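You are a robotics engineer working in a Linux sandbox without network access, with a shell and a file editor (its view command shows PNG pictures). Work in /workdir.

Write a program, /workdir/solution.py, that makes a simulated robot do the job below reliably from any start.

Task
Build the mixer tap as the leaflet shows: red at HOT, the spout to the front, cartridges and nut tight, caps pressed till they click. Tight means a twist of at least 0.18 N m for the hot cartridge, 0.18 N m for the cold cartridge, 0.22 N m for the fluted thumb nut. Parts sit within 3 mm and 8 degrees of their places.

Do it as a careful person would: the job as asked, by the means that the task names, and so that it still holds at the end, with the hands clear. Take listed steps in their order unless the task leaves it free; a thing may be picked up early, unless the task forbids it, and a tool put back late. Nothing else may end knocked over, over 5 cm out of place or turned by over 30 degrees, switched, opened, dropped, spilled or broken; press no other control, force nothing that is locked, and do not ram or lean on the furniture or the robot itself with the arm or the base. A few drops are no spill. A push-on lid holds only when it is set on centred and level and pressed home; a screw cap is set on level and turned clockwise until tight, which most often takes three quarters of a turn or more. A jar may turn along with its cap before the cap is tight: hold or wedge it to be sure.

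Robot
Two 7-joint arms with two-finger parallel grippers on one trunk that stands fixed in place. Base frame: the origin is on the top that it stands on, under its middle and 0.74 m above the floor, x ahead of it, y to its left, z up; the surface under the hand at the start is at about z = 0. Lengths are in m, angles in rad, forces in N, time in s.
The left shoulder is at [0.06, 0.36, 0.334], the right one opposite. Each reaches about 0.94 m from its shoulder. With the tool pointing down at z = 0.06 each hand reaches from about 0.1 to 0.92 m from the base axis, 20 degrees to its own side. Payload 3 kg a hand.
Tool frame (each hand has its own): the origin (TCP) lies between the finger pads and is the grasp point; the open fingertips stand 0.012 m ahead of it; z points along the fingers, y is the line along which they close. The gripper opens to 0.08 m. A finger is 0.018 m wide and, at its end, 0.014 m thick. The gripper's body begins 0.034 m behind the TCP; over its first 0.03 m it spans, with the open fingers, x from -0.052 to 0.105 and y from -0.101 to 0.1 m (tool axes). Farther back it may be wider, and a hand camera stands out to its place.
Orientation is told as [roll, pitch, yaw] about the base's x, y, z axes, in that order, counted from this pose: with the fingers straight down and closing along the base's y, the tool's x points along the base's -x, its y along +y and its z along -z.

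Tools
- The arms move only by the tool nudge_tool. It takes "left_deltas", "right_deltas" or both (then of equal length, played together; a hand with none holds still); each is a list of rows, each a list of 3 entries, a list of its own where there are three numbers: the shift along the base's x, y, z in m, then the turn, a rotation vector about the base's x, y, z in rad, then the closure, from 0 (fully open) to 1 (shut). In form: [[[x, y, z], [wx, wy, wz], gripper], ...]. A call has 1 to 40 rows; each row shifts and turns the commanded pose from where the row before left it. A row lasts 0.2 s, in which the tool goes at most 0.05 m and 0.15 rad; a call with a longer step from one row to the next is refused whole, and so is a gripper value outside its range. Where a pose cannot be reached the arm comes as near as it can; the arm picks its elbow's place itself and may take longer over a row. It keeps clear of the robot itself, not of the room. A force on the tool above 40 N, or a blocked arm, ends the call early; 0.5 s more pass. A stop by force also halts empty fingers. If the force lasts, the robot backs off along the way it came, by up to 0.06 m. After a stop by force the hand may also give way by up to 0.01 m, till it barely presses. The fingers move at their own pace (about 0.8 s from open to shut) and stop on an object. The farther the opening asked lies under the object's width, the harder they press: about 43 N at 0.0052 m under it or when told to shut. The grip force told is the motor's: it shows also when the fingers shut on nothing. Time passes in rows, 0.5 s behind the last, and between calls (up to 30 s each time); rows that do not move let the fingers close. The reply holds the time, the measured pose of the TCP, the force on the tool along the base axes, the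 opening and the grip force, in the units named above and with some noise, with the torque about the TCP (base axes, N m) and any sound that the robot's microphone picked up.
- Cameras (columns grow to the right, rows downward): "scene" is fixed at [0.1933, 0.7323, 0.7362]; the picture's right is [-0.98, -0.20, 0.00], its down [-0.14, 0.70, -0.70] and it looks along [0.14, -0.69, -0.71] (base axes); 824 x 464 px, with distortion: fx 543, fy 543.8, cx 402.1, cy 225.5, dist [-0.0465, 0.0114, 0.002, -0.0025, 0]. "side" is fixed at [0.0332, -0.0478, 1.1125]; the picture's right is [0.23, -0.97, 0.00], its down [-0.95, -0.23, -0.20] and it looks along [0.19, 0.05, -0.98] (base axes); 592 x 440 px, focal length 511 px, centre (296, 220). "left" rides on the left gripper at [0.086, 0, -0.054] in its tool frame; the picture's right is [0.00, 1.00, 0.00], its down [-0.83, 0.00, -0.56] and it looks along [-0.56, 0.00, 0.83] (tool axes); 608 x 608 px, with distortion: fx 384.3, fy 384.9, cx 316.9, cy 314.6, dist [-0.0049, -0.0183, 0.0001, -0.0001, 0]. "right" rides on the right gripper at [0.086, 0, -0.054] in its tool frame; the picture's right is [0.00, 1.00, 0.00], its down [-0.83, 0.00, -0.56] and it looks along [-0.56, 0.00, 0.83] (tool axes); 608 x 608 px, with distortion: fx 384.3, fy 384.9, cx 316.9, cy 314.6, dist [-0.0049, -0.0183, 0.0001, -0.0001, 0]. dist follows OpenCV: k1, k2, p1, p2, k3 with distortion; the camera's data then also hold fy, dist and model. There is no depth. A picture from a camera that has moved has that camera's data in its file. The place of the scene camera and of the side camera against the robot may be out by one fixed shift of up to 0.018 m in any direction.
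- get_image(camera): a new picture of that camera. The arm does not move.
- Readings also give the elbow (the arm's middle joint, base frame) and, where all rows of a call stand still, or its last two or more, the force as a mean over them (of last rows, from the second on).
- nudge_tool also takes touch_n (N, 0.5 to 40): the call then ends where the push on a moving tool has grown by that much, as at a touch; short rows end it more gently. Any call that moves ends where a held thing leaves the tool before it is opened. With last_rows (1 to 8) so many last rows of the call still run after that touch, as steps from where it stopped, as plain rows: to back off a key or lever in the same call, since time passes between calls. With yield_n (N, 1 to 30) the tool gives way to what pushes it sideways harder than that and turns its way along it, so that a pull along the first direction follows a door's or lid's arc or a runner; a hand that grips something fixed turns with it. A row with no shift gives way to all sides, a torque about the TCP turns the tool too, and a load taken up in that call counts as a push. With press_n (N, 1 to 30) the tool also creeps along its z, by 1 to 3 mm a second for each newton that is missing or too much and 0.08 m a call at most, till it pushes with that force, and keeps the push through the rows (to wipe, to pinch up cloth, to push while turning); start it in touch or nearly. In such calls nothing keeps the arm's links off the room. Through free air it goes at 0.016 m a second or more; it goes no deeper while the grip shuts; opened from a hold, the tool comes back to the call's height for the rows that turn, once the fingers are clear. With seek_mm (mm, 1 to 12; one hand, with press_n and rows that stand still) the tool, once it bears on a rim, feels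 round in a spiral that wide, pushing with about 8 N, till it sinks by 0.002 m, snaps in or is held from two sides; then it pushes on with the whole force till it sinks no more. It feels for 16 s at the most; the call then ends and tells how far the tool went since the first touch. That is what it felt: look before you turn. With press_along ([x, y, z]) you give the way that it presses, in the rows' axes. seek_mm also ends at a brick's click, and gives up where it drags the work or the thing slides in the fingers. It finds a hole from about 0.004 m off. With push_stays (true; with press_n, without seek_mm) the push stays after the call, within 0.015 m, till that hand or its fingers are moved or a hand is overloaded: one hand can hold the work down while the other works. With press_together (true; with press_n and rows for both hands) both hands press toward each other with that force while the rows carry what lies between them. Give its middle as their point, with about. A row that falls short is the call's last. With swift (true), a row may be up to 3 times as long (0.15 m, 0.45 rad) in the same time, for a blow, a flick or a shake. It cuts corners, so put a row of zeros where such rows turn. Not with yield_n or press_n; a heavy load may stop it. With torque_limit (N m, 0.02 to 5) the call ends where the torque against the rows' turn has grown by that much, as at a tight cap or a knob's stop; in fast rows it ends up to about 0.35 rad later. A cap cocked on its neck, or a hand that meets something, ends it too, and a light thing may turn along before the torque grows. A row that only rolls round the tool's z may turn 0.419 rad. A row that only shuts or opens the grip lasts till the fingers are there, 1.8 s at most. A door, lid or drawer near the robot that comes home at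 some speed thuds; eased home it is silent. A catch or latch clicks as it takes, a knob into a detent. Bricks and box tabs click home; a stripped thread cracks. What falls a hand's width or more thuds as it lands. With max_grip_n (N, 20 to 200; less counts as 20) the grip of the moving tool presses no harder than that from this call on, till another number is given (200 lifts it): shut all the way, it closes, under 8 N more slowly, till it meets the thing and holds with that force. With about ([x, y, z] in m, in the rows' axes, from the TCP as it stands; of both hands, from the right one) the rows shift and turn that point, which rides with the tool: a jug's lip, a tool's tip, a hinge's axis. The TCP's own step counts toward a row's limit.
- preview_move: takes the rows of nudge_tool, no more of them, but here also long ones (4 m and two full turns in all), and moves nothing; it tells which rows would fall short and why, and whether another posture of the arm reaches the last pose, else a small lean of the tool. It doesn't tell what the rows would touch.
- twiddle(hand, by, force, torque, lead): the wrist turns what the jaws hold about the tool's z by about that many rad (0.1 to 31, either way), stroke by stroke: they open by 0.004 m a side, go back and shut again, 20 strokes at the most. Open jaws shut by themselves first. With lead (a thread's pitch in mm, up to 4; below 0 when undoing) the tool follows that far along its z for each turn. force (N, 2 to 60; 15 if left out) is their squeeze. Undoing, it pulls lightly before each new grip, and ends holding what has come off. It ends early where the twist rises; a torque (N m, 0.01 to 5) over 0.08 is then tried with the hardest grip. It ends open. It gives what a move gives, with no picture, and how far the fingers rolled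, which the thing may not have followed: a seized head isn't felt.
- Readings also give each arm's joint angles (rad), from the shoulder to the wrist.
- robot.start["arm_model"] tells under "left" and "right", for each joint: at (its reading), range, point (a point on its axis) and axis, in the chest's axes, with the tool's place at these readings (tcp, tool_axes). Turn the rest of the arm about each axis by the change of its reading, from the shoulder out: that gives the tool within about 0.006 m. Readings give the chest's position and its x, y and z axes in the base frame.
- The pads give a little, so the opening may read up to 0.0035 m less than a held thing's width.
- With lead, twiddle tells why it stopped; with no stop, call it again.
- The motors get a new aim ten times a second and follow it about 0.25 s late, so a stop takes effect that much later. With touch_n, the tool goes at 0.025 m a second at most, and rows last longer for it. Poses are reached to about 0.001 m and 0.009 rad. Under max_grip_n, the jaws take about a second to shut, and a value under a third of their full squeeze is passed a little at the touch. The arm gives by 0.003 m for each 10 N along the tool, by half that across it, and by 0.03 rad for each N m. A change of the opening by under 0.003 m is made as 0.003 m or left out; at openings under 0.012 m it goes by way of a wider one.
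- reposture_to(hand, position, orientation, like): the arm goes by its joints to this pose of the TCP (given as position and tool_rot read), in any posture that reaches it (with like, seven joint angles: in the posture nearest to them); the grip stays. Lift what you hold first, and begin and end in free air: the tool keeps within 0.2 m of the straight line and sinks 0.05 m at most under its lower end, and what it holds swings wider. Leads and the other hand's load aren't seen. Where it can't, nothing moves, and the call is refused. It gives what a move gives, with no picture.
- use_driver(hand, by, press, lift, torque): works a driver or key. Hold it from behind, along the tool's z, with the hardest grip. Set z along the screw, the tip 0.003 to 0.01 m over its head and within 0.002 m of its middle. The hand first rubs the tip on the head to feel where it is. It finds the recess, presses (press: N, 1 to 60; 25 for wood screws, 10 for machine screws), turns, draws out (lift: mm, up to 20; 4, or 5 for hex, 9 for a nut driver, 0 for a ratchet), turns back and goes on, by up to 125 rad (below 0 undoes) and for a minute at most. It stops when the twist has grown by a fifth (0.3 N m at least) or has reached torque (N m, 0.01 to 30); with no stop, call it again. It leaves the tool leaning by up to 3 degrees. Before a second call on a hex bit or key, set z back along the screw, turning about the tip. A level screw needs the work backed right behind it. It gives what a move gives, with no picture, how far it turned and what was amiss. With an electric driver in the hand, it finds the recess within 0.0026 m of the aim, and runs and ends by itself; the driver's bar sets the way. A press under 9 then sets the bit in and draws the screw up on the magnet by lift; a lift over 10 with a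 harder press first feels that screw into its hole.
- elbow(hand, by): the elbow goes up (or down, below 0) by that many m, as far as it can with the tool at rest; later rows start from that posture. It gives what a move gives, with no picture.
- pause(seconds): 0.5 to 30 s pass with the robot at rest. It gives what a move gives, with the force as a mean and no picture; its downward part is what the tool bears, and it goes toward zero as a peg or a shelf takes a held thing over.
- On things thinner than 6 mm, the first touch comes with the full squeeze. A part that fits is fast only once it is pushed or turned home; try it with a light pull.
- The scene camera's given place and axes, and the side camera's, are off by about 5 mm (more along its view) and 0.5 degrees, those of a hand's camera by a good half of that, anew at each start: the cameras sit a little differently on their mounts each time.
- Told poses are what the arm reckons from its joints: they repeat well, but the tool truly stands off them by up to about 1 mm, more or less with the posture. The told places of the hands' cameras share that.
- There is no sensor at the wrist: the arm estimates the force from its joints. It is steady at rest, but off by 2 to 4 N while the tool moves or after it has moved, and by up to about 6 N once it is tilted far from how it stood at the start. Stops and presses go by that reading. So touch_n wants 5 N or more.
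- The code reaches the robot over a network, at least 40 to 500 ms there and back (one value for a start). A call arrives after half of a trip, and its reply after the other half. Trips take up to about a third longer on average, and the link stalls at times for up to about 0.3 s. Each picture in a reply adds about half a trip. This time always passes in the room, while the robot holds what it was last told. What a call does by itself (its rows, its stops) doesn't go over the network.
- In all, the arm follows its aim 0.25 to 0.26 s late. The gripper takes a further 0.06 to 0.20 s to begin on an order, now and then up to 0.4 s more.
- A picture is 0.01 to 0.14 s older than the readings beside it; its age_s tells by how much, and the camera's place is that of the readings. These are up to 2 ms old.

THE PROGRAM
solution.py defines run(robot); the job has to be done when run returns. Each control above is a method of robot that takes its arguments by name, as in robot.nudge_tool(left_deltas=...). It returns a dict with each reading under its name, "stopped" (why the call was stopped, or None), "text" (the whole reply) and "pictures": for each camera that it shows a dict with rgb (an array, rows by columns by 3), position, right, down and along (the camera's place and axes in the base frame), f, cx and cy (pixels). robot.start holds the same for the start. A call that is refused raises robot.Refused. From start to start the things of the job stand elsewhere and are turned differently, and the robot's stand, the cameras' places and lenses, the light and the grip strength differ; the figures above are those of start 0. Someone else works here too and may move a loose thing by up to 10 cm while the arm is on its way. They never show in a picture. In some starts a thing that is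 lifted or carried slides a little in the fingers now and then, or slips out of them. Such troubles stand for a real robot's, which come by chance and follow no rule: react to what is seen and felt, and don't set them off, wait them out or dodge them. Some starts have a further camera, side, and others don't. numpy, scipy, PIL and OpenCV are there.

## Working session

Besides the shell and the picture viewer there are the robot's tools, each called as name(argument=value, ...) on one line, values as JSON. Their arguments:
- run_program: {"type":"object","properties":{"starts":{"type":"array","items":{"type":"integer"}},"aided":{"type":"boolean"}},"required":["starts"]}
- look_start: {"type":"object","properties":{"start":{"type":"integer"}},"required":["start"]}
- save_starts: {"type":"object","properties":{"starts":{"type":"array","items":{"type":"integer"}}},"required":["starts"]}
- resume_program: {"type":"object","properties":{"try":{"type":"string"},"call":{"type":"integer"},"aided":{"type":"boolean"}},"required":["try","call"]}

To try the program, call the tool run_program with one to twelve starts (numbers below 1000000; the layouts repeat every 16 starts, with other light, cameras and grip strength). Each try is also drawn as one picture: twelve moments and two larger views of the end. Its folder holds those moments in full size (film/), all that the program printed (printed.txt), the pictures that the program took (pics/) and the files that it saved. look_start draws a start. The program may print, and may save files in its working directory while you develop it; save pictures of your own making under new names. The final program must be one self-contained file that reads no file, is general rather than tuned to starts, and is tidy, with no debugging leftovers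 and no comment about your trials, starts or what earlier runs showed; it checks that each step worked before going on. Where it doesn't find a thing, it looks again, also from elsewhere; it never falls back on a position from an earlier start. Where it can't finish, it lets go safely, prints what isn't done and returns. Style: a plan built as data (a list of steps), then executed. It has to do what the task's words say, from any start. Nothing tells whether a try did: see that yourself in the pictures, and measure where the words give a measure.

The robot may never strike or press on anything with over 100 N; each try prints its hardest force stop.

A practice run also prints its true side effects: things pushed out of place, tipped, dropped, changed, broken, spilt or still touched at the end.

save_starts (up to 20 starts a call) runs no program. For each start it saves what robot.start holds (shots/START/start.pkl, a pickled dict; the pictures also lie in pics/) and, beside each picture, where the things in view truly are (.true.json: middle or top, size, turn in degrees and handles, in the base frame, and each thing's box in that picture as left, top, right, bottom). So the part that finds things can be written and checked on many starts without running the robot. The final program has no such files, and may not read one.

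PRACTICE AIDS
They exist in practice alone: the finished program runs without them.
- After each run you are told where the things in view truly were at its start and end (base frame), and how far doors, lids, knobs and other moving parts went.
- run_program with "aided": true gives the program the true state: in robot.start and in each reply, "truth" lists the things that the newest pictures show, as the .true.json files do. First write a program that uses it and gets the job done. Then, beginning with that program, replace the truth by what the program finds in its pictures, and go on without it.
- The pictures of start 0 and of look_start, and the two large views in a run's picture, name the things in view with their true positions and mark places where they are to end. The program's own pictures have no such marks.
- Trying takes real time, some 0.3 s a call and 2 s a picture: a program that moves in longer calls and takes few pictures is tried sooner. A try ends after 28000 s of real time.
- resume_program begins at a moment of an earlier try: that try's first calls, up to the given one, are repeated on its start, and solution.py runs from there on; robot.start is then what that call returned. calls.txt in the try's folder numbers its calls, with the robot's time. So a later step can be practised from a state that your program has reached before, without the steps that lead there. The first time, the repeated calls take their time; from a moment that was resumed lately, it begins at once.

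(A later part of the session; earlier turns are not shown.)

```bash
cd /workdir; cat src/00_head.py src/10_geom.py src/20_view.py
```

```text
"""Builds the mixer tap on its board, part by part, in the leaflet's order."""
from dataclasses import dataclass, field, replace
from functools import cached_property, lru_cache
from typing import Callable

import cv2
import numpy as np
from numpy.linalg import norm
from scipy.ndimage import maximum_filter
from scipy.optimize import least_squares
from scipy.spatial.transform import Rotation

MM = 0.001
UP = np.array([0.0, 0.0, 1.0])
FINGERS_DOWN = np.diag([-1.0, 1.0, -1.0])

# The robot
JOINT_MARGINS = np.array([0.3, 0.3, 0.3, 0.15, 0.3, 0.2, 0.4])
LINK_RADIUS = 0.065
FULL_OPENING = 0.08
CAMERA_AT = np.array([0.086, 0.0, -0.054])
CAMERA_ALONG = np.array([-0.5625, 0.0, 0.8268])
TRAVEL_HEIGHT = 0.16

# The board, in its own frame: x away from the robot, y toward HOT
LABEL_AT = (-39 * MM, 78 * MM, 14.1 * MM)
LABEL_HALF = (6.95 * MM, 21.93 * MM)
SEATS = {'hot': (0.0, 78 * MM), 'cold': (0.0, -78 * MM), 'middle': (0.0, 0.0)}
BOARD_HALF = (55 * MM, 136 * MM)
RACK_TOP = 18 * MM
LEAFLET_SLOPE = np.radians(60)
LEAFLET_TOP = 0.275


class Trouble(Exception):
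    """A step did not go as it should; it may be tried again."""


# ---------------------------------------------------------------- geometry

def turn(axis, angle):
    """Rotation matrices about a unit axis, one for each angle."""
    k = np.cross(np.eye(3), axis)
    angle = np.asarray(angle, float)[..., None, None]
    return np.eye(3) + np.sin(angle) * k + (1 - np.cos(angle)) * (k @ k)


def apply(rotation, vector):
    return (rotation @ np.asarray(vector)[..., None])[..., 0]


def wrap(angle, period=2 * np.pi):
    return (angle + period / 2) % period - period / 2


def heading(angle):
    return np.stack([np.cos(angle), np.sin(angle)], -1)


def bearing(vector):
    return float(np.arctan2(vector[1], vector[0]))


def point(xy, z):
    return np.array([xy[0], xy[1], z], float)


def grid(*axes):
    """All combinations of the axes' values, one to a row."""
    return np.stack(np.meshgrid(*axes, indexing='ij'), -1).reshape(-1, len(axes))


def span(reach, step):
    count = int(round(reach / step))
    return np.arange(-count, count + 1) * step


def attitude(yaw, lean=0.0):
    """The tool's axes. A lean tips the hand's body away from its camera, with the jaws level."""
    return turn(UP, yaw) @ turn([0, 1, 0], lean) @ FINGERS_DOWN


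@dataclass(frozen=True)
class Pose:
    at: np.ndarray
    yaw: float
    lean: float = 0.0

    @property
    def axes(self):
        return attitude(self.yaw, self.lean)

    def moved(self, shift):
        return replace(self, at=self.at + shift)

    def level(self, z):
        return replace(self, at=point(self.at, z))


def angle_about(axis, u, v):
    return np.arctan2(np.cross(u, v) @ axis, np.sum(u * v, -1) - (u @ axis) * (v @ axis))


def angles_for_dot(axis, u, v, wanted):
    """The two turns of u about the axis after which u.v has the wanted value."""
    middle = angle_about(axis, u, v)
    size = norm(np.cross(u, axis), axis=-1) * norm(np.cross(v, axis), axis=-1)
    cosine = (wanted - (u @ axis) * (v @ axis)) / (size + 1e-12)
    offset = np.arccos(np.where(abs(cosine) <= 1, cosine, np.nan))
    return middle - offset, middle + offset


class Chain:
    """Forward and inverse kinematics of one arm, in the base frame."""

    def __init__(self, model, chest, chest_axes):
        axes = np.array(chest_axes).T
        self.at = np.array(model['at'])
        self.low, self.high = np.array(model['range']).T
        self.points = np.array(model['point']) @ axes.T + chest
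        self.axes = np.array(model['axis']) @ axes.T
        self.axes /= norm(self.axes, axis=1)[:, None]
        self.tcp = axes @ model['tcp'] + chest
        self.tool = Rotation.from_matrix(axes @ np.array(model['tool_axes']).T).as_matrix()
        self.shoulder = self.points[1]
        self.backward = np.ones(7)
        self.backward[4] = np.sign(self.axes[4] @ (self.points[3] - self.points[5]))
        self.backward[6] = np.sign(self.axes[6] @ (self.points[6] - self.tcp))

    def forward(self, joints):
        """The tool's place and axes, and each joint's place and axis."""
        rotation = np.eye(3)
        place = self.points[0] + np.zeros(joints.shape[:-1] + (3,))
        places, axes = [], []
        for i, following in enumerate([*self.points[1:], self.tcp]):
            rotation = rotation @ turn(self.axes[i], joints[..., i] - self.at[i])
            places.append(place)
            axes.append(rotation @ self.axes[i])
            place = place + rotation @ (following - self.points[i])
        return place, rotation @ self.tool, np.stack(places, -2), np.stack(axes, -2)

    def inverse(self, pose, samples=160):
        """The postures that reach a pose, found by sweeping the last joint."""
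        a, (_, shoulder, _, elbow, _, wrist, flange) = self.axes, self.points
        d7 = np.linspace(self.low[6], self.high[6], samples) - self.at[6]
        r7 = pose.axes @ self.tool.T
        r6 = r7 @ turn(a[6], -d7)
        back = shoulder - (pose.at + r7 @ (flange - self.tcp) + r6 @ (wrist - flange))
        upper, lower = shoulder - elbow, wrist - elbow
        found = []
        for d4 in angles_for_dot(a[3], lower, upper, (upper @ upper + lower @ lower - np.sum(back ** 2, -1)) / 2):
            from_forearm = apply(turn(a[3], -d4), upper) - lower
            from_hand = apply(r6.swapaxes(1, 2), back)
            for d6 in angles_for_dot(a[5], from_hand, a[4], from_forearm @ a[4]):
                d5 = angle_about(a[4], apply(turn(a[5], d6), from_hand), from_forearm)
                r3 = r6 @ turn(a[5], -d6) @ turn(a[4], -d5) @ turn(a[3], -d4)
                for d2 in angles_for_dot(a[1], a[2], a[0], r3 @ a[2] @ a[0]):
                    d1 = angle_about(a[0], turn(a[1], d2) @ a[2], r3 @ a[2])
                    d3 = angle_about(a[2], a[3], turn(a[1], -d2) @ turn(a[0], -d1) @ r3 @ a[3])
                    found.append(np.stack([d1, d2, d3, d4, d5, d6, d7], -1))
        middle = (self.low + self.high) / 2
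        joints = wrap(np.vstack(found) + self.at - middle) + middle
        return joints[np.all((joints > self.low) & (joints < self.high), 1)]

    def strain(self, joints):
        """How awkward postures are: twisted out of the arm's plane, or near the joints' ends."""
        margin = np.minimum(joints - self.low, self.high - joints)
        near_end = np.clip(1 - margin / JOINT_MARGINS, 0, None) ** 2
        twist = abs(joints[..., 2]) + 0.5 * abs(joints[..., 4])
        return twist + 3 * near_end.sum(-1) + 3 * np.clip(0.6 - joints[..., 3], 0, None)

    def links(self, joints):
        """Centres of balls of LINK_RADIUS that enclose the arm from the shoulder to the hand."""
        _, _, p, a = self.forward(joints)
        p, a = np.moveaxis(p, -2, 0), np.moveaxis(a * self.backward[:, None], -2, 0)
        balls = [p[1] + side * a[1] for side in (-0.06, 0, 0.06)]
        balls += [p[1] + share * (p[2] - p[1]) for share in (0.3, 0.6, 0.85)]
        balls += [p[3] + side * a[3] for side in (-0.055, 0, 0.055)]
        balls += [p[5] + back * a[4] for back in (0.3, 0.22)]
        balls += [p[5] + back * a[4] + side * a[5] for back in (0.11, 0) for side in (-0.05, 0.05)]
        balls += [p[6] + along * a[6] for along in (0.085, 0.15)]
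        return np.stack(balls, -2)


# ---------------------------------------------------------------- pictures

class View:
    """One picture of a hand's camera, with the camera's true place on its mount."""

    def __init__(self, picture, mount, opening):
        self.rgb = picture['rgb']
        self.opening = opening
        self.focal = float(picture['f']), float(picture.get('fy', picture['f']))
        self.centre = float(picture['cx']), float(picture['cy'])
        self.lens = [float(k) for k in picture.get('dist', [0] * 5)]
        told = np.array([picture['right'], picture['down'], picture['along']]).T
        self.told_axes = Rotation.from_matrix(told).as_matrix()
        self.told_origin = np.array(picture['position'])
        self.remount(mount)

    def remount(self, mount):
        self.origin = self.told_origin + self.told_axes @ mount[:3]
        self.axes = self.told_axes @ Rotation.from_rotvec(mount[3:]).as_matrix()

    def from_tool(self, points):
        """Points given in the tool's frame, in the base frame."""
        camera = np.array([[0, 1, 0], np.cross(CAMERA_ALONG, [0, 1, 0]), CAMERA_ALONG])
        return self.told_origin + (points - CAMERA_AT) @ (self.told_axes @ camera).T

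    @cached_property
    def tones(self):
        """The colours, balanced on the white of the fingers and scaled so that a middling one is 1."""
        tones = cv2.GaussianBlur(np.sqrt(self.rgb.astype(np.float32) / 255), (0, 0), 0.6)
        aside = self.opening / 2 + np.array([17, 19, 21]) * MM
        white = np.median(sample(tones, self.project(self.from_tool(
            grid([8 * MM], np.r_[aside, -aside], np.array([-24, -22, -20]) * MM)))), 0)
        balance = np.clip(white / max(white[1], 1e-3), 0.88, 1.08)
        return tones / (balance * np.median(tones[::4, ::4, 1])).astype(np.float32)

    @cached_property
    def slopes(self):
        return [cv2.Sobel(self.tones, cv2.CV_32F, *order, ksize=3) / 8 for order in ((1, 0), (0, 1))]

    @cached_property
    def unhidden(self):
        """1 where the picture shows the room, 0 on the fingers and along the edge."""
        mask = np.zeros(self.rgb.shape[:2], np.uint8)
        mask[3:-3, 3:-3] = 1
        for box in finger_boxes(self.opening):
            outline = self.project(self.from_tool(grid(*np.reshape(box, (3, 2)))))
            cv2.fillConvexPoly(mask, cv2.convexHull(outline.astype(np.int32)), 0)
        return mask.astype(np.float32)

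    def project(self, points):
        local = (points - self.origin.astype(points.dtype)) @ self.axes.astype(points.dtype)
        depth = np.maximum(local[..., 2], 1e-3)
        x, y = np.clip(local[..., 0] / depth, -1.3, 1.3), np.clip(local[..., 1] / depth, -1.3, 1.3)
        k1, k2, p1, p2, k3 = self.lens
        r2 = x * x + y * y
        scale = 1 + r2 * (k1 + r2 * (k2 + r2 * k3))
        u = x * scale + 2 * p1 * x * y + p2 * (r2 + 2 * x * x)
        v = y * scale + 2 * p2 * x * y + p1 * (r2 + 2 * y * y)
        return np.stack([u * self.focal[0] + self.centre[0], v * self.focal[1] + self.centre[1]], -1)

    def sees(self, points):
        return sample(self.unhidden, self.project(points)) > 0.99


def sample(image, pixels):
    """The image's values at these pixels, interpolated; 0 outside it."""
    flat = pixels.reshape(-1, 2).astype(np.float32)
    padded = np.resize(flat, (-(-len(flat) // 1024), 1024, 2))
    values = cv2.remap(image, padded, None, cv2.INTER_LINEAR)
    return values.reshape(-1, *image.shape[2:])[:len(flat)].reshape(pixels.shape[:-1] + image.shape[2:])


class Area:
    """A grid over a part of the table, on which pictures are laid out as seen from straight above."""

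    def __init__(self, middle, reach, step):
        self.step = step
        xs, ys = (m + span(r, step) for m, r in zip(middle, np.broadcast_to(reach, 2)))
        self.xy = grid(xs, ys).reshape(len(xs), len(ys), 2).astype(np.float32)

    def points(self, z):
        return np.dstack([self.xy, np.full(self.xy.shape[:2], z, np.float32)])

    def lay_out(self, view, z):
        """The view's colours on the level plane at this height, and where it shows that plane."""
        pixels = view.project(self.points(z))
        return sample(view.tones, pixels), sample(view.unhidden, pixels) > 0.99

    def value_at(self, values, xy):
        return sample(values, ((xy - self.xy[0, 0]) / self.step)[..., ::-1])

    def peaks(self, values, apart, count):
        """The highest local maxima above 0, as pairs of a value and a place."""
        found = np.argwhere((values == maximum_filter(values, int(apart / self.step))) & (values > 0))
        found = found[np.argsort(-values[tuple(found.T)])[:count]]
        return [(float(values[i, j]), self.xy[i, j].astype(float)) for i, j in found]


def red(tones):
    return tones[..., 0] - np.maximum(tones[..., 1], tones[..., 2])


def blue(tones):
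    return tones[..., 2] - np.maximum(tones[..., 0], tones[..., 1])


def pale(tones):
    return 2 * np.minimum(tones[..., 0], tones[..., 2]) - tones[..., 1]


def dark(tones):
    return -np.maximum(tones[..., 0], tones[..., 1])


def brown(tones):
    return np.minimum(2 * (tones[..., 0] - tones[..., 1]), 2 * (tones[..., 1] - tones[..., 2]))


# ---------------------------------------------------------------- the board

@dataclass(frozen=True)
class Board:
    xy: np.ndarray
    yaw: float

    def place(self, local):
        return np.asarray(local) @ turn(UP, self.yaw).T + point(self.xy, 0)

    def seat(self, name):
        return self.place(point(SEATS[name], 0))[:2]


def spot_board(view, near):
    """The board by its red and its blue label, or None."""
    area = Area(near, 0.45, 1.5 * MM)
    tones, _ = area.lay_out(view, LABEL_AT[2])
    reds, blues = (cv2.blur(np.clip(tint(tones), 0, None), (7, 7)) for tint in (red, blue))
    along = LABEL_AT[1] + np.linspace(-0.75, 0.75, 9)[:, None] * LABEL_HALF[1]
    best, board = 0.06, None
    for _, hot in area.peaks(cv2.blur(reds, (17, 17)), 0.03, 10):
        for _, cold in area.peaks(cv2.blur(blues, (17, 17)), 0.03, 6):
            if abs(norm(hot - cold) - 2 * LABEL_AT[1]) < 0.025:
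                way, middle = (hot - cold) / norm(hot - cold), (hot + cold) / 2
                score = min(np.sort(area.value_at(reds, middle + along * way))[2] / 2,
                            np.sort(area.value_at(blues, middle - along * way))[2])
                if score > best:
                    yaw = bearing(way) - np.pi / 2
                    best, board = score, Board(middle - LABEL_AT[0] * heading(yaw), yaw)
    return board


def label_outline(side):
    """Points along the edges of a label, and the outward direction at each."""
    points, outward = [], []
    for across, count in ((0, 14), (1, 6)):
        for sign in (-1, 1):
            edge = np.zeros((count, 3))
            edge[:, across] = sign
            outward.append(edge.copy())
            edge[:, 1 - across] = np.linspace(-0.8, 0.8, count)
            points.append(edge * [*LABEL_HALF, 0] + np.multiply(LABEL_AT, [1, side, 1]))
    return np.vstack(points), np.vstack(outward)


def label_edges(view, board, side, window):
    """Where a label's edges show near their expected place: points, pixels and edge normals."""
    points, outward = label_outline(side)
    pixels = view.project(board.place(points))
    ahead = view.project(board.place(points + 0.1 * MM * np.cross(UP, outward))) - pixels
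    normals = ahead[:, ::-1] * [-1, 1] / norm(ahead, axis=1)[:, None]
    normals *= np.sign(np.sum(normals * (view.project(board.place(points + MM * outward)) - pixels), 1))[:, None]
    steps = span(window + 1, 0.25)
    tones = sample(view.tones, pixels[:, None] + normals[:, None] * steps[:, None])
    tint = tones[..., 0] - tones[..., 1] if side > 0 else tones[..., 2] - tones[..., 0]
    fall = tint[:, :-8] - tint[:, 8:]
    near_peak = abs(np.arange(fall.shape[1]) - fall.argmax(1)[:, None]) < 8
    weights = np.clip(fall - 0.6 * fall.max(1)[:, None], 0, None) * near_peak
    offsets = weights @ steps[4:-4] / (weights.sum(1) + 1e-9)
    good = (fall.max(1) > 0.07) & (abs(offsets) < window - 0.3) & view.sees(board.place(points))
    good &= good.mean() > 0.6
    return points[good], (pixels + normals * offsets[:, None])[good], normals[good]


def fit_mount_and_board(views, board):
    """The camera's true place on its hand and the board's place, from the labels in several views."""
    usual = np.array([5 * MM] * 3 + [0.006] * 3)
    state = np.r_[np.zeros(6), board.xy, board.yaw]

    def misfit(trial):
        misses = [trial[:6] / usual]
        for view, points, pixels, normals in edges:
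            view.remount(trial[:6])
            misses.append(np.sum((view.project(Board(trial[6:8], trial[8]).place(points)) - pixels) * normals, 1))
        return np.concatenate(misses)

    for window in (14, 14, 10, 6, 4, 2.5, 2):
        for view in views:
            view.remount(state[:6])
        edges = [(view, *label_edges(view, Board(state[6:8], state[8]), side, window))
                 for view in views for side in (1, -1)]
        fit = least_squares(misfit, state, loss='soft_l1', f_scale=max(0.3, window / 8), x_scale=MM)
        state = fit.x
    if len(fit.fun) < 200 or np.median(abs(fit.fun)) > 0.5:
        raise Trouble('the labels on the board do not show clearly')
    for view in views:
        view.remount(state[:6])
    return state[:6], Board(state[6:8], state[8])
```

```bash
cd /workdir; cat src/30_parts.py src/40_room.py
```

```text
# ---------------------------------------------------------------- the parts

@dataclass(frozen=True, eq=False)
class Kind:
    """A kind of part. Lengths are in mm, heights count from its foot, and limbs run along its x."""
    name: str
    count: int
    radius: float
    height: float
    tint: Callable      # the colour in which its upper face stands out
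    face: float         # the height of that face
    bands: tuple        # pairs of radii: one on the face, one off it
    rims: tuple         # radius and height of its sharp round edges
    grip: tuple         # the lowest and highest place of the grasp point
    width: float        # what the jaws read on it
    racked: float = 0   # the height of its foot where it comes on a rack
    limbs: int = 0      # how many stand out round it, evenly spaced
    limb: tuple = ()    # distance, height and radius along one of them
    flats: int = 0      # how many flats it has for the jaws

    def limb_points(self, aside, lift):
        """Points along every limb, moved by these shares of its radius, and the way that each limb runs."""
        path = np.array(self.limb, float)
        along = np.linspace(path[0, 0], path[-1, 0], 24 // self.limbs)
        height, radius = (np.interp(along, path[:, 0], path[:, i]) for i in (1, 2))
        points = np.c_[along, aside * radius, height + lift * radius] * MM
        ways = np.gradient(points, axis=0)
        turns = turn(UP, np.arange(self.limbs) * 2 * np.pi / self.limbs)
        return [np.vstack(v @ turns.swapaxes(1, 2)) for v in (points, ways / norm(ways, axis=1)[:, None])]


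def cartridge(name, tint):
    return Kind(name, 1, 14.5, 56.5, tint, 30, ((8.5, 18),), ((4, 55.4), (12, 30.2)), (25, 31), 24, racked=6, flats=6)


def cap(name, tint):
    return Kind(name, 1, 11, 12, tint, 10, ((8, 14.5), (1, 14.5)), ((11, 10),), (8, 18), 20.7)


KINDS = {kind.name: kind for kind in (
    Kind('spout', 1, 18, 32, pale, 31.5, ((13, 6), (15.5, 21)), ((9.4, 30.6), (18, 30.6), (10.6, 32)), (34, 37), 35.7,
         limbs=1, limb=((22, 14.5, 7.5), (45, 17, 7.5), (72, 36, 7.5), (95, 38, 7.5))),
    Kind('handle', 2, 15, 14, pale, 13, ((10.5, 5.5),), ((8, 13), (13.6, 12), (12, 14)), (8, 17), 30,
         limbs=4, limb=((16.5, 7, 3.7), (20.5, 7, 3.7), (23.5, 7, 5), (26, 7, 5))),
    cartridge('hot cartridge', red),
    cartridge('cold cartridge', blue),
    Kind('flange', 2, 26, 10, pale, 9.5, ((18, 13), (22, 27.5)), ((15.6, 9.7), (24.6, 9.2)), (8, 17), 49.8),
    Kind('slip ring', 2, 17, 5, pale, 5, ((12.5, 6), (14.5, 20)), ((9.4, 4.4), (17, 4.8)), (6, 16), 32.5, racked=24),
    Kind('seal', 2, 15.2, 5.5, dark, 4, ((13.3, 5.5), (13.3, 18.5)), ((15.2, 2.5), (11.6, 3.6)), (6, 16), 29.4,
         racked=24),
    Kind('bell', 2, 20.5, 43, pale, 42, ((7.5, 2), (14.5, 22)), ((4.8, 43), (19.2, 40), (16, 43)), (38, 44), 39.3),
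    Kind('bush', 2, 7.5, 12.5, pale, 12, ((6, 2), (6, 10.5)), ((4.4, 12), (7.5, 12)), (8, 18), 14.1),
    cap('red cap', red),
    cap('blue cap', blue),
    Kind('nut', 1, 17, 20.5, pale, 15, ((11, 20), (2, 20)), ((16.5, 13.5), (12.8, 17.5)), (16, 20), 33))}


@dataclass(eq=False)
class Part:
    kind: Kind
    foot: np.ndarray
    yaw: float = 0.0
    score: float = 0.0

    def posts(self):
        kind, z = self.kind, self.foot[2]
        if kind.flats:
            return [post(self.foot, kind.radius * MM, z + kind.face * MM), post(self.foot, 4.5 * MM, z + kind.height * MM)]
        posts = [post(self.foot, kind.radius * MM, z + kind.height * MM)]
        for i in range(kind.limbs):
            way = MM * heading(self.yaw + i * 2 * np.pi / kind.limbs)
            for (start, _, _), (end, height, radius) in zip(kind.limb, kind.limb[1:]):
                end += 15 * (end > 90)
                posts.append(post(self.foot[:2] + start * way, radius * MM, z + (height + radius) * MM,
                                  self.foot[:2] + end * way))
        return posts


@dataclass(eq=False)
class Rack:
    xy: np.ndarray
    yaw: float

    def posts(self):
        along, across = heading(self.yaw), heading(self.yaw + np.pi / 2)
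        posts = [post(self.xy + aside * across - 0.068 * along, 0.009, RACK_TOP, self.xy + aside * across + 0.068 * along)
                 for aside in (-0.016, 0, 0.016)]
        return posts + [post(self.xy + end * along, 0.0125, 0.024) for end in (-0.054, 0.054)]

    def holds(self, xy):
        return min(norm(self.xy + place * heading(self.yaw) - xy[:2]) for place in (-0.054, 0, 0.054)) < 0.012


# ---------------------------------------------------------------- finding things

def steepness(view, points):
    """The weight of a view at these points: the more, the more steeply it looks down on them."""
    rays = points - view.origin.astype(points.dtype)
    return (rays[..., 2] ** 2 / np.sum(rays ** 2, -1)) ** 3


def contrast(kind, on, off):
    """How well points on a part stand out from points off it, from -1 to 1."""
    return np.clip((on - off) / (0.3 if kind.tint is red else 0.15), -1, 1)


def face_map(views, area, kind, foot):
    """For each place in the area, how much it looks like this kind's face; and whether any view shows it."""
    z, (rows, columns) = foot + kind.face * MM, area.xy.shape[:2]
    margin = int(np.max(kind.bands) * MM / area.step) + 1
    ways = heading(np.arange(16) * np.pi / 8 + 0.1) * MM / area.step
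    total, weight = 0, 0
    for view in views:
        tones, seen = area.lay_out(view, z)
        values = np.pad(kind.tint(tones), margin)

        def ring(radius):
            return [values[i:i + rows, j:j + columns] for i, j in np.rint(margin + ways * radius).astype(int)]

        score = np.min([sum(contrast(kind, *pair) for pair in zip(ring(on), ring(off))) for on, off in kind.bands], 0)
        share = cv2.erode(seen.astype(np.uint8), np.ones((2 * margin - 3,) * 2)) * steepness(view, area.points(z))
        total, weight = total + share * score / len(ways), weight + share
    return total / (weight + 0.01), weight > 0.1


def limb_fit(views, kind, foot):
    """The turn at which limbs show best round a face, and how well they show."""
    yaws = np.arange(0, 2 * np.pi / kind.limbs, 0.02)
    turns = turn(UP, yaws).swapaxes(1, 2)
    middle, left, right = (kind.limb_points(aside, lift)[0] @ turns + foot for aside, lift in ((0, 0.5), (2, 0), (-2, 0)))
    total, weight = 0, 0
    for view in views:
        on, *off = (kind.tint(sample(view.tones, view.project(points))) for points in (middle, left, right))
        share = (view.sees(left) & view.sees(right)) * steepness(view, middle)
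        total, weight = total + np.sum(share * contrast(kind, on, np.maximum(*off)), 1), weight + share.sum(1)
    scores = total / (weight + 0.5)
    near_best = np.clip(scores - 0.8 * scores.max(), 0, None)
    return np.angle(near_best @ np.exp(1j * kind.limbs * yaws)) / kind.limbs, scores.max()


def spindle_shows(views, kind, foot):
    """How well a brass spindle shows over the middle of a coloured face."""
    tip = foot + UP * (kind.height - 2) * MM
    collar = foot + np.c_[8.5 * heading(np.arange(8) * np.pi / 4), np.full(8, kind.face)] * MM
    scores = [np.median(contrast(kind, *(kind.tint(sample(view.tones, view.project(p))) for p in (collar, tip))))
              + np.clip(brown(sample(view.tones, view.project(tip))) / 0.1, -1, 0)
              for view in views if view.sees(tip)]
    return np.median(scores) if scores else 0.0


def candidates(views, area, kind, foot, allowed=True):
    """Places in the area that look like an upright part of this kind with its foot at that height."""
    scores, _ = face_map(views, area, kind, foot)
    parts = []
    for score, xy in area.peaks(scores * allowed, 0.02, 40):
        if score > 0.55:
            part = Part(kind, point(xy, foot), score=score)
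            if kind.limbs:
                part.yaw, shown = limb_fit(views, kind, part.foot)
                part.score = min(score, shown + 0.3)
            if kind.flats:
                part.score = min(score, spindle_shows(views, kind, part.foot) + 0.3)
            parts.append(part)
    return sorted(parts, key=lambda part: -part.score)


def blend(views, area, z, tint):
    """One tint on a level plane, from all views together."""
    total, weight = 0, 1e-9
    for view in views:
        tones, seen = area.lay_out(view, z)
        share = seen * steepness(view, area.points(z))
        total, weight = total + share * tint(tones), weight + share
    return total / weight


def find_racks(views, area, allowed):
    """The wooden racks, as oblongs of brown."""
    wood = np.where(allowed, np.clip(blend(views, area, RACK_TOP, brown) / 0.1, 0, 1), 0).astype(np.float32)
    offsets = span(0.09, area.step)
    yaws = np.arange(0, np.pi, np.pi / 60)
    scores = []
    for yaw in yaws:
        along, across = abs(grid(offsets, offsets) @ heading(np.array([yaw, yaw + np.pi / 2])).T).T
        inside, near = (along < 0.075) & (across < 0.024), (along < 0.085) & (across < 0.034)
        edge = inside & ((along > 0.07) | (across > 0.015))
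        kernel = edge / edge.sum() - (near & ~inside) / (near & ~inside).sum()
        scores.append(cv2.filter2D(wood, -1, kernel.reshape(len(offsets), -1)))
    best = np.argmax(scores, 0).astype(np.float32)
    return [Rack(xy, yaws[int(round(float(area.value_at(best, xy))))])
            for score, xy in area.peaks(np.max(scores, 0), 0.09, 2) if score > 0.55]


def find_leaflet(views, board):
    """The two ends of the foot of the leaflet, which stands behind the board; None where it doesn't show."""
    area = Area(board.xy + [0.25, 0], (0.17, 0.55), 2 * MM)
    paleness = blend(views, area, 0.0, lambda tones: tones[..., 0] + pale(tones))
    paper = (paleness > np.median(paleness[:40]) + 0.6).astype(np.uint8)
    paper = cv2.morphologyEx(paper, cv2.MORPH_CLOSE, np.ones((5, 5)))
    count, labels, stats, _ = cv2.connectedComponentsWithStats(paper)
    if count < 2 or stats[1:, cv2.CC_STAT_AREA].max() < 3000:
        return None
    paper = labels == 1 + stats[1:, cv2.CC_STAT_AREA].argmax()
    columns = np.flatnonzero(paper.any(0))
    x, y = area.xy[paper.argmax(0)[columns], columns].T
    half = len(x) // 3
    slope = np.median((x[half:] - x[:-half]) / (y[half:] - y[:-half]))
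    offset = np.median(x - slope * y)
    on_foot = y[x - slope * y - offset < 0.008]
    return np.array([[offset + slope * end, end] for end in (on_foot.min(), on_foot.max())], float)


# ---------------------------------------------------------------- keeping clear

def finger_boxes(opening):
    """Boxes (x, x, y, y, z, z in the tool frame) that enclose the two fingers."""
    sections = ((9, 14, -10, 12), (11, 24, -20, -10), (12, 34, -34, -20))
    return [(-half * MM, half * MM, *sorted((side * opening / 2, side * (opening / 2 + thick * MM))),
             back * MM, front * MM) for side in (1, -1) for half, thick, back, front in sections]


HAND_BOXES = MM * np.array([
    (-21, 21, -101, 101, -50, -34), (-30, 30, -101, 101, -100, -48), (-52, -20, -30, 30, -110, -55),
    (70, 106, -25, 25, -95, -38), (20, 80, -12, 12, -110, -60), (-46, 46, -46, 46, -165, -100)])


def box_surface(box, spacing):
    lines = [np.linspace(low, high, int(np.ceil((high - low) / spacing)) + 1) for low, high in np.reshape(box, (3, 2))]
    points = grid(*lines)
    return points[np.any((points == points[0]) | (points == points[-1]), 1)]


@lru_cache(None)
def hand_surface(opening, spacing):
    """Points on the outside of the hand, in the tool frame."""
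    boxes = [(box, 0.7 * spacing) for box in finger_boxes(opening)] + [(HAND_BOXES[0], spacing)]
    boxes += [(box, 1.6 * spacing) for box in HAND_BOXES[1:]]
    return np.vstack([box_surface(*box) for box in boxes])


def post(xy, radius, top, end=None):
    """An upright solid on the table, round or drawn out to a second point, as one row of numbers."""
    return [*xy[:2], *(xy if end is None else end)[:2], radius, top]


def gap_to_posts(points, posts):
    """The least distance between points (..., n, 3) and solids (m, 6); below 0 where they overlap."""
    if not len(posts):
        return np.ones(points.shape[:-2])
    posts = np.asarray(posts)
    way = posts[:, 2:4] - posts[:, :2]
    dx, dy = points[..., :1] - posts[:, 0], points[..., 1:2] - posts[:, 1]
    share = np.clip((dx * way[:, 0] + dy * way[:, 1]) / (np.sum(way ** 2, 1) + 1e-12), 0, 1)
    aside = np.hypot(dx - share * way[:, 0], dy - share * way[:, 1]) - posts[:, 4]
    above = points[..., 2:] - posts[:, 5]
    return np.where((aside > 0) & (above > 0), np.hypot(aside, above), np.maximum(aside, above)).min((-1, -2))


def trunk_posts(shoulders):
    """The parts of the robot that stand fixed on the table: the pole, its mount and the arms' feet."""
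    posts = [post((-0.01, 0), 0.035, 2.0), post((-0.04, 0), 0.05, 0.1, (0.002, 0))]
    for x, y, _ in shoulders:
        posts += [post((x, y), 0.075, 0.3), post((x, y), 0.09, 0.125), post((x, y), 0.1, 0.07, (x - 0.1, y))]
    return posts


@dataclass
class Room:
    """What is known of the table and of everything on it."""
    sides: tuple
    leaflet: np.ndarray
    shoulders: list = field(default_factory=list)
    board: Board = None
    parts: list = field(default_factory=list)
    racks: list = field(default_factory=list)
    stacks: dict = field(default_factory=dict)

    def settle_round(self, board):
        self.board = board
        self.sides = (min(board.xy[1] - 0.7, -0.5), max(board.xy[1] + 0.7, 0.5))
        self.leaflet = board.xy + [[0.13, -0.6], [0.13, 0.6]]
        self.stacks = {seat: [post(board.seat(seat), 0.017, 0.052)] for seat in SEATS}
        self.stacks['middle'].append(post(board.seat('middle'), 0.009, 0.094))

    def posts(self, without=()):
        posts = [solid for thing in self.parts + self.racks if thing not in without for solid in thing.posts()]
        if self.board:
            for x, radius, top, y in ((-44, 11, 14, 128), (44, 11, 14, 128), (0, 45, 14, 92), (0, 30, 24, 84)):
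                start, end = self.board.place(MM * np.array([[x, y, 0], [x, -y, 0]]))
                posts.append(post(start, radius * MM, top * MM, end))
            posts += [solid for seat, stack in self.stacks.items() if seat not in without for solid in stack]
        return posts

    def gap_to_furniture(self, points):
        """The least distance of points from the walls and from the leaflet on its stand."""
        x, y, z = np.moveaxis(points, -1, 0)
        walls = np.minimum(np.minimum(y - self.sides[0], self.sides[1] - y), 0.83 - x)
        length = norm(self.leaflet[1] - self.leaflet[0])
        way, (dx, dy) = (self.leaflet[1] - self.leaflet[0]) / length, np.moveaxis(points[..., :2] - self.leaflet[0], -1, 0)
        along, before = dx * way[0] + dy * way[1], dy * way[0] - dx * way[1]
        face = (before - 0.004) * np.sin(LEAFLET_SLOPE) + z * np.cos(LEAFLET_SLOPE)
        beside = np.maximum(-along, along - length) - 0.01
        return np.minimum(walls, np.maximum(np.maximum(face, beside), z - LEAFLET_TOP)).min(-1)

    def gap(self, points, without=()):
        posts = np.reshape(self.posts(without), (-1, 6))
        low, high = (f(points.reshape(-1, 3), 0) for f in (np.min, np.max))
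        near = np.all((posts[:, :2] > low[:2] - 0.3) & (posts[:, :2] < high[:2] + 0.3), 1) & (posts[:, 5] > low[2] - 0.04)
        return np.minimum(np.minimum(gap_to_posts(points, posts[near]), self.gap_to_furniture(points)), 0.04)

    def open_table(self, area):
        """Where in an area the bare table lies, off the board, the leaflet and the robot."""
        points = area.points(0.0)[..., None, :]
        on_board = abs((points[..., 0, :] - point(self.board.xy, 0)) @ turn(UP, self.board.yaw))[..., :2] < BOARD_HALF
        return (~on_board.all(-1) & (self.gap_to_furniture(points) > 0) & (points[..., 0, 0] > -0.03)
                & (gap_to_posts(points, trunk_posts(self.shoulders)) > -0.01))

    def take_stock(self, views, area, wanted):
        """Replaces what is known of the loose things in an area by what the views show there."""
        coarse = Area(area.xy.mean((0, 1)), np.ptp(area.xy, (0, 1)) / 2, 3 * MM)
        covered = face_map(views, coarse, KINDS['flange'], 0.0)[1].astype(np.float32)
        self.parts = [part for part in self.parts if coarse.value_at(covered, part.foot[:2]) < 0.5]
        racks = find_racks(views, coarse, self.open_table(coarse))
        if len(racks) < 2:
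            racks += [old for old in self.racks if coarse.value_at(covered, old.xy) < 0.5
                      and all(norm(old.xy - new.xy) > 0.12 for new in racks)]
        self.racks = racks
        allowed, found = self.open_table(area), []
        for kind in wanted:
            found += candidates(views, area, kind, 0.0, allowed)
            if kind.racked:
                found += [part for part in candidates(views, area, kind, kind.racked * MM, allowed)
                          if any(rack.holds(part.foot) for rack in racks)]
        for part in sorted(found, key=self.likelihood, reverse=True):
            taken = any(norm((part.foot - other.foot)[:2]) < (part.kind.radius + other.kind.radius - 5) * MM
                        for other in self.parts)
            if self.likelihood(part) > 0.72 and not taken and len(self.of_kind(part.kind)) < wanted[part.kind]:
                part.yaw += sum(rack.yaw for rack in racks if rack.holds(part.foot))
                self.parts.append(part)

    def likelihood(self, part):
        """A find's score, weighed by where it lies and by how much of the part was checked."""
        on_rack = gap_to_posts(part.foot[None] * [1, 1, 0], [s for rack in self.racks for s in rack.posts()]) < 0
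        if part.foot[2] > 0:
            return part.score + 0.15
        return 0.0 if on_rack else part.score + 0.12 * bool(part.kind.limbs) - 0.1 * bool(part.kind.racked)

    def of_kind(self, kind):
        return [part for part in self.parts if part.kind is kind]
```

```bash
cd /workdir; cat src/50_arm.py dev/survey_job.py dev/spy.py dev/log.py dev/data.py dev/fake.py
```

```text
# ---------------------------------------------------------------- the arms

class Link:
    """The robot, with its latest readings."""

    def __init__(self, robot):
        self.robot = robot
        self.readings = robot.start

    def call(self, name, **arguments):
        try:
            reply = getattr(self.robot, name)(**arguments)
        except self.robot.Refused as refusal:
            raise Trouble(f'{name} was refused: {refusal}') from refusal
        if 'left_position' in reply:
            self.readings = reply
        return reply


class Arm:
    """One arm: where it is told to be, what it holds, and its moves."""

    def __init__(self, link, room, side):
        start = link.robot.start
        self.link, self.room, self.side = link, room, side
        self.chain = Chain(start['arm_model'][side], np.array(start['chest position']), start['chest axes'])
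        self.other = None
        self.mount = np.zeros(6)
        self.board = None
        self.load = np.zeros((0, 3))
        self.opening = FULL_OPENING
        self.take_measured_pose()

    def read(self, name):
        return np.array(self.link.readings[f'{self.side}_{name}'])

    def measured_axes(self):
        return Rotation.from_euler('xyz', self.read('tool_rot')).as_matrix() @ FINGERS_DOWN

    def take_measured_pose(self):
        _, lean, yaw = self.read('tool_rot')
        self.pose = Pose(self.read('position'), yaw, lean)
        self.axes = self.measured_axes()

    # -- what is clear

    def surface(self, spacing, opening=None):
        return np.vstack([hand_surface(round(self.opening if opening is None else opening, 3), spacing), self.load])

    def gap_to_robot(self, hand, links):
        """The least distance from the fixed parts of the robot, its shoulders and its other arm."""
        trunk = trunk_posts([self.chain.shoulder, self.other.chain.shoulder])
        joints = self.other.read('joint angles')
        tcp, axes, _, _ = self.other.chain.forward(joints)
        others = np.vstack([self.other.chain.links(joints), tcp + np.array([[0, 0.05, -0.05], [0, -0.05, -0.05]]) @ axes.T])
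        return np.min([
            gap_to_posts(hand, trunk),
            gap_to_posts(links[..., 6:, :], trunk[:2]) - LINK_RADIUS,
            norm(hand[..., None, :] - links[..., None, :5, :], axis=-1).min((-1, -2)) - LINK_RADIUS,
            norm(hand[..., None, :] - others, axis=-1).min((-1, -2)) - LINK_RADIUS - 0.025,
            norm(links[..., None, :] - others, axis=-1).min((-1, -2)) - 2 * LINK_RADIUS - 0.025], 0)

    def gaps(self, joints):
        """For each posture, how far the arm and its load keep from the room and from the robot."""
        tcp, axes, _, _ = self.chain.forward(joints)
        hand = self.surface(0.022) @ axes.swapaxes(-1, -2) + tcp[..., None, :]
        links = self.chain.links(joints)
        room = np.min([self.room.gap(hand), hand[..., 2].min(-1),
                       self.room.gap_to_furniture(links[..., 3:, :]) - LINK_RADIUS], 0)
        return room, self.gap_to_robot(hand, links)

    def posture(self, pose):
        """The easiest posture with the elbow up that reaches a pose, and its strain; (None, inf) without one."""
        joints = self.chain.inverse(pose)
        if len(joints):
            links = self.chain.links(joints)
            free = (links[:, 7, 2] > 0.38) & (abs(joints[:, 2]) < 0.8) & (abs(joints[:, 4]) < 1.5)
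            free &= self.room.gap_to_furniture(links[:, 3:]) > LINK_RADIUS + 0.01
            strain = np.where(free, self.chain.strain(joints), np.inf)
            if strain.min() < 6:
                return joints[strain.argmin()], strain.min()
        return None, np.inf

    # -- moves

    def row(self, shift=(0, 0, 0), spin=(0, 0, 0)):
        return [[float(v) for v in shift], [float(v) for v in spin], float(1 - self.opening / FULL_OPENING)]

    def rows(self, start, axes, goal, step):
        shift, spin = goal.at - start, Rotation.from_matrix(goal.axes @ axes.T).as_rotvec()
        count = int(max(1, np.ceil(norm(shift) / step), np.ceil(norm(spin) / 0.14)))
        return [self.row(shift / count, spin / count)] * count

    def rows_through(self, poses, step):
        starts = [(self.pose.at, self.axes)] + [(pose.at, pose.axes) for pose in poses]
        return [row for start, goal in zip(starts, poses) for row in self.rows(*start, goal, step)]

    def nudge(self, rows, **options):
        return self.link.call('nudge_tool', **{f'{self.side}_deltas': rows}, **options)

    def can_glide(self, *poses):
        reply = self.link.call('preview_move', **{f'{self.side}_deltas': self.rows_through(poses, 0.02)[:40]})
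        return 'fall short' not in reply['text']

    def glide(self, *poses, step=0.04, **options):
        """Goes in straight lines through poses. False where a touch or a limit ended the move early."""
        rows = self.rows_through(poses, step)
        for first in range(0, len(rows), 40):
            reply = self.nudge(rows[first:first + 40], **options)
            if reply['stopped'] or 'out of reach' in reply['text']:
                self.take_measured_pose()
                return False
        self.pose, self.axes = poses[-1], poses[-1].axes
        return True

    def set_opening(self, opening, **options):
        self.opening = opening
        return self.nudge([self.row()], **options)

    def routes(self, goal):
        """Lists of poses that end at the goal, the more direct ones first."""
        here = self.pose
        middle = Pose((here.at + goal.at) / 2, here.yaw + wrap(goal.yaw - here.yaw) / 2, (here.lean + goal.lean) / 2)
        yield [goal]
        for rise in (0.03, 0.1):
            yield [middle.moved(rise * UP), goal]
        outward = middle.at[:2] - self.chain.shoulder[:2]
        ahead = Pose(point(self.chain.shoulder[:2] + 0.42 * heading(bearing(outward)), 0.32), bearing(outward))
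        high_here, high_goal = (pose.level(max(pose.at[2], 0.32)) for pose in (here, goal))
        yield from ([ahead, goal], [high_here, high_goal, goal], [high_here, ahead, goal], [ahead, high_goal, goal],
                    [high_here, ahead, high_goal, goal], [self.rest_pose(), goal])

    def checked(self, route):
        """The postures along a route if it is clear all the way, else None."""
        postures = [self.read('joint angles')] + [self.posture(pose)[0] for pose in route]
        if any(joints is None for joints in postures):
            return None
        for start, end in zip(postures, postures[1:]):
            for gap, wanted in zip(self.gaps(np.linspace(start, end, 25)), (0.015, 0.025)):
                if gap.min() < min(wanted, gap[0] - MM, gap[-1] - MM):
                    return None
        return postures[1:]

    def travel(self, goal):
        """Goes through free air to a pose, by the first route that is clear and that the arm accepts."""
        for attempt in range(3):
            for route in list(self.routes(goal))[attempt:]:
                postures = self.checked(route)
                if postures and all(self.swing(*leg) for leg in zip(route, postures)):
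                    return
                if postures:
                    break
        raise Trouble(f'the {self.side} arm finds no clear way')

    def swing(self, pose, joints):
        try:
            reply = self.link.call('reposture_to', hand=self.side, position=pose.at.tolist(), like=joints.tolist(),
                                   orientation=[0.0, float(pose.lean), float(wrap(pose.yaw))])
        except Trouble:
            return False
        if reply['stopped']:
            self.take_measured_pose()
            raise Trouble(f'the {self.side} arm was stopped: {reply["stopped"]}')
        self.pose, self.axes = pose, pose.axes
        return True

    def rest_pose(self):
        """High up, and turned away from the other arm as far as there is room."""
        shoulder = self.chain.shoulder
        room = min(abs(side - shoulder[1]) for side in self.room.sides if side * shoulder[1] > 0)
        yaw = np.sign(shoulder[1]) * np.arcsin(np.clip((room - 0.2) / 0.38, 0, 0.7))
        return Pose(shoulder + point(0.38 * heading(yaw), 0.32), yaw)

    def rest(self):
        if norm(self.pose.at - self.rest_pose().at) > 0.02:
            self.travel(self.rest_pose())

    # -- looking

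    def look(self):
        picture = self.link.call('get_image', camera=self.side)['pictures'][self.side]
        return View(picture, self.mount, float(self.read('width')))

    def viewpoint(self, target, distance, yaws, leans):
        """The first of these attitudes from which the camera can be aimed at a point, with its strain."""
        best = None, np.inf
        for rank, (yaw, lean) in enumerate((yaw, lean) for yaw in yaws for lean in leans):
            pose = Pose(target - attitude(yaw, lean) @ (CAMERA_AT + distance * CAMERA_ALONG), yaw, lean)
            joints, strain = self.posture(pose)
            if strain + 0.15 * rank < best[1] and min(self.gaps(joints)) > 0.025:
                best = pose, strain + 0.15 * rank
        return best

    def bearing_to(self, xy):
        return bearing(xy[:2] - self.chain.shoulder[:2])


def run(robot):
    robot = Spy(robot)
    link = Link(robot)
    room = Room(sides=(min(link.readings['right_position'][1] - 0.12, -0.5), max(link.readings['left_position'][1] + 0.12, 0.5)))
    L, R = arms = [Arm(link, room, s) for s in ('left', 'right')]
    L.other, R.other = R, L
    my = (L.pose.at[1] + R.pose.at[1]) / 2
    first, second = (L, R) if my > 0 else (R, L)
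    second.rest()
    tgt = np.array([0.36, my, 0])
    b = first.bearing_to(tgt)
    pose, _ = first.viewpoint(tgt, 0.44, [b, b + .4, b - .4], [0.5, 0.35, 0.65, 0.8])
    first.travel(pose); robot.tag = 'board'; v = first.look()
    board = spot_board(v, tgt); print('board', board)
    if board is None: return
    room.settle_round(board)
    room.stacks = {s: [post(board.seat(s), 0.02, 0.1)] for s in SEATS}
    tiles = [np.array([x, board.xy[1] + dy, 0]) for dy in (-.39, -.13, .13, .39) for x in (0.2, 0.5)]
    for arm in (first, second):
        arm.other.rest()
        mid = board.place([LABEL_AT[0], 0, LABEL_AT[2]]); b = arm.bearing_to(mid); views = []
        for dist, dy, leans in ((0.32, 0, (.6, .45, .75, .3)), (0.24, -1.4, (0, .15, .3)), (0.24, -.5, (.6, .45, .75, .3)), (0.24, .5, (0, .15, .3, .5)), (0.24, 1.5, (.2, 0, .4)), (0.24, 2.7, (0, .2))):
            pose, st = arm.viewpoint(mid, dist, [b + dy + e for e in (0, -.25, .25, -.5, .5)], leans)
            if pose is None: print('no cal view', arm.side, dy); continue
            try: arm.travel(pose)
            except Trouble as e: print(e); continue
            robot.tag = 'cal'; views.append(arm.look())
        try:
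            arm.mount, arm.board = fit_mount_and_board(views, board); print(arm.side, (arm.mount * 1000).round(1), (arm.board.xy * 1000).round(1), round(arm.board.yaw * 1000, 1))
        except Trouble as e: print(e)
        robot.note('mount', arm.side, arm.mount, arm.board and (arm.board.xy, arm.board.yaw))
        left = []
        for t in tiles:
            d = norm(t[:2] - arm.chain.shoulder[:2]); do = norm(t[:2] - arm.other.chain.shoulder[:2])
            b = arm.bearing_to(t)
            pose, st = arm.viewpoint(t, 0.38, [b, b + .4, b - .4, b + .8, b - .8], [0.5, 0.35, 0.65, 0.8, 0.2, 0.95])
            if pose is None or (arm is first and do < d): left.append(t); continue
            try: arm.travel(pose)
            except Trouble as e: print(e); left.append(t); continue
            robot.tag = 'tile'; arm.look()
        tiles = left
    print('left over', tiles, 't', link.readings['time_s'])
    second.rest()
    robot.close()
import pickle as _pk, time as _time
class Spy:
    def __init__(s, robot):
        s.r = robot; s.start = robot.start; s.Refused = robot.Refused; s.tag = ''; s.n = 0; s.last = robot.start
        s.f = open('log.pkl', 'wb'); s.t0 = _time.time()
        _pk.dump(('start', {k: v for k, v in robot.start.items() if k != 'pictures'}), s.f)
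    def note(s, *a): _pk.dump(('note', *a), s.f); s.f.flush()
    def close(s): s.f.flush(); print('real', round(_time.time() - s.t0))
    def __getattr__(s, name):
        def call(**kw):
            s.n += 1
            try: r = getattr(s.r, name)(**kw)
            except s.Refused as e:
                _pk.dump(('refused', s.n, name, kw, str(e)), s.f); raise
            d = dict(r)
            if d.get('pictures'):
                d['pictures'] = {c: {**p, 'rgb': cv2.imencode('.jpg', p['rgb'][:, :, ::-1], [cv2.IMWRITE_JPEG_QUALITY, 98, cv2.IMWRITE_JPEG_SAMPLING_FACTOR, cv2.IMWRITE_JPEG_SAMPLING_FACTOR_444])[1]} for c, p in d['pictures'].items()}
            if 'left_position' in r: s.last = r
            _pk.dump(('call', s.n, name, kw, d, s.tag, _time.time() - s.t0), s.f); s.f.flush()
            return r
        return call
import pickle,glob,numpy as np,cv2,os
np.set_printoptions(precision=3,suppress=True,linewidth=170)
def load(run):
    out=[]
    with open(glob.glob(f'/workdir/runs/{run}*/log.pkl')[0] if '/' not in run else run+'/log.pkl','rb') as f:
        while True:
            try: out.append(pickle.load(f))
            except Exception: break
    return out
def pic(e):
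    p=dict(list(e[4]['pictures'].values())[0]); p['rgb']=np.ascontiguousarray(cv2.imdecode(p['rgb'],1)[:,:,::-1]); return p
def shots(L,tag=None):
    "(entry, side, picture, state) for each picture"
    last=L[0][1]; out=[]
    for e in L:
        if e[0]!='call': continue
        if 'left_position' in e[4]: last=e[4]
        if e[2]=='get_image' and (tag is None or e[5].startswith(tag)): out.append((e,e[3]['camera'],pic(e),last))
    return out
def code(*parts):
    G={}
    for f in sorted(glob.glob('/workdir/src/*.py')): exec(compile(open(f).read(),f,'exec'),G)
    return G
import sys; sys.path.insert(0,'/workdir/dev')
from log import *
NAMES={'wide flange':'flange','seal ring':'seal','bell shroud':'bell','spindle bush':'bush','cross handle':'handle','slip ring':'slip','swivel spout':'spout','hot cartridge':'hot cartridge','cold cartridge':'cold cartridge','index cap':'cap','fluted thumb nut':'nut'}
SURV=['024_start1','024_start2','024_start5','024_start6','026_start3','026_start4','026_start9','026_start11','026_start12','026_start13','026_start15']
def survey(run,G,tags=('tile','cal','board')):
    L=load(run); M={e[2]:e[3] for e in L if e[0]=='note' and e[1]=='mount'}; B={e[2]:e[4] for e in L if e[0]=='note' and e[1]=='mount'}
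    V=[]; T={}
    for e,side,p,st in shots(L):
        for t in e[4].get('truth') or []: T.setdefault((t['name'],round(t['centre'][0],2),round(t['centre'][1],2)),t)
        if e[5] in tags:
            v=G['View'](p,M[side],st[side+'_width']); v.side=side; v.tag=e[5]; V.append(v)
    return V,list(T.values()),G['Board'](*B['left'])
import sys,pickle,numpy as np,runpy
from scipy.spatial.transform import Rotation as Rot
class Fake:
    class Refused(Exception): pass
    def __init__(s,n): s.start=pickle.load(open(f'/workdir/shots/{n}/start.pkl','rb')); s.s=dict(s.start); s.s.pop('pictures')
    def reposture_to(s,hand,position,orientation,like):
        s.s=dict(s.s); s.s[hand+'_position']=position; s.s[hand+'_tool_rot']=orientation; s.s[hand+'_joint angles']=like
        if VERB: print('   rp',hand,np.round(position,3),np.round(orientation,2),np.round(like,2))
        return s.s
    def get_image(s,camera): return {'pictures':{camera:s.start['pictures'][camera]}}
VERB=len(sys.argv)>2
if __name__=='__main__':
    import os; os.chdir('/workdir/tmp')
    G={}; exec(open('/workdir/solution.py').read(),G)
    for n in map(int,sys.argv[1].split(',')):
        f=Fake(n); my=(f.start['left_position'][1]+f.start['right_position'][1])/2
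        G['spot_board']=lambda v,t:G['Board'](np.array([.37,my]),0.0)
        G['fit_mount_and_board']=lambda vs,b:(np.zeros(6),b)
        G['run'](f)
```

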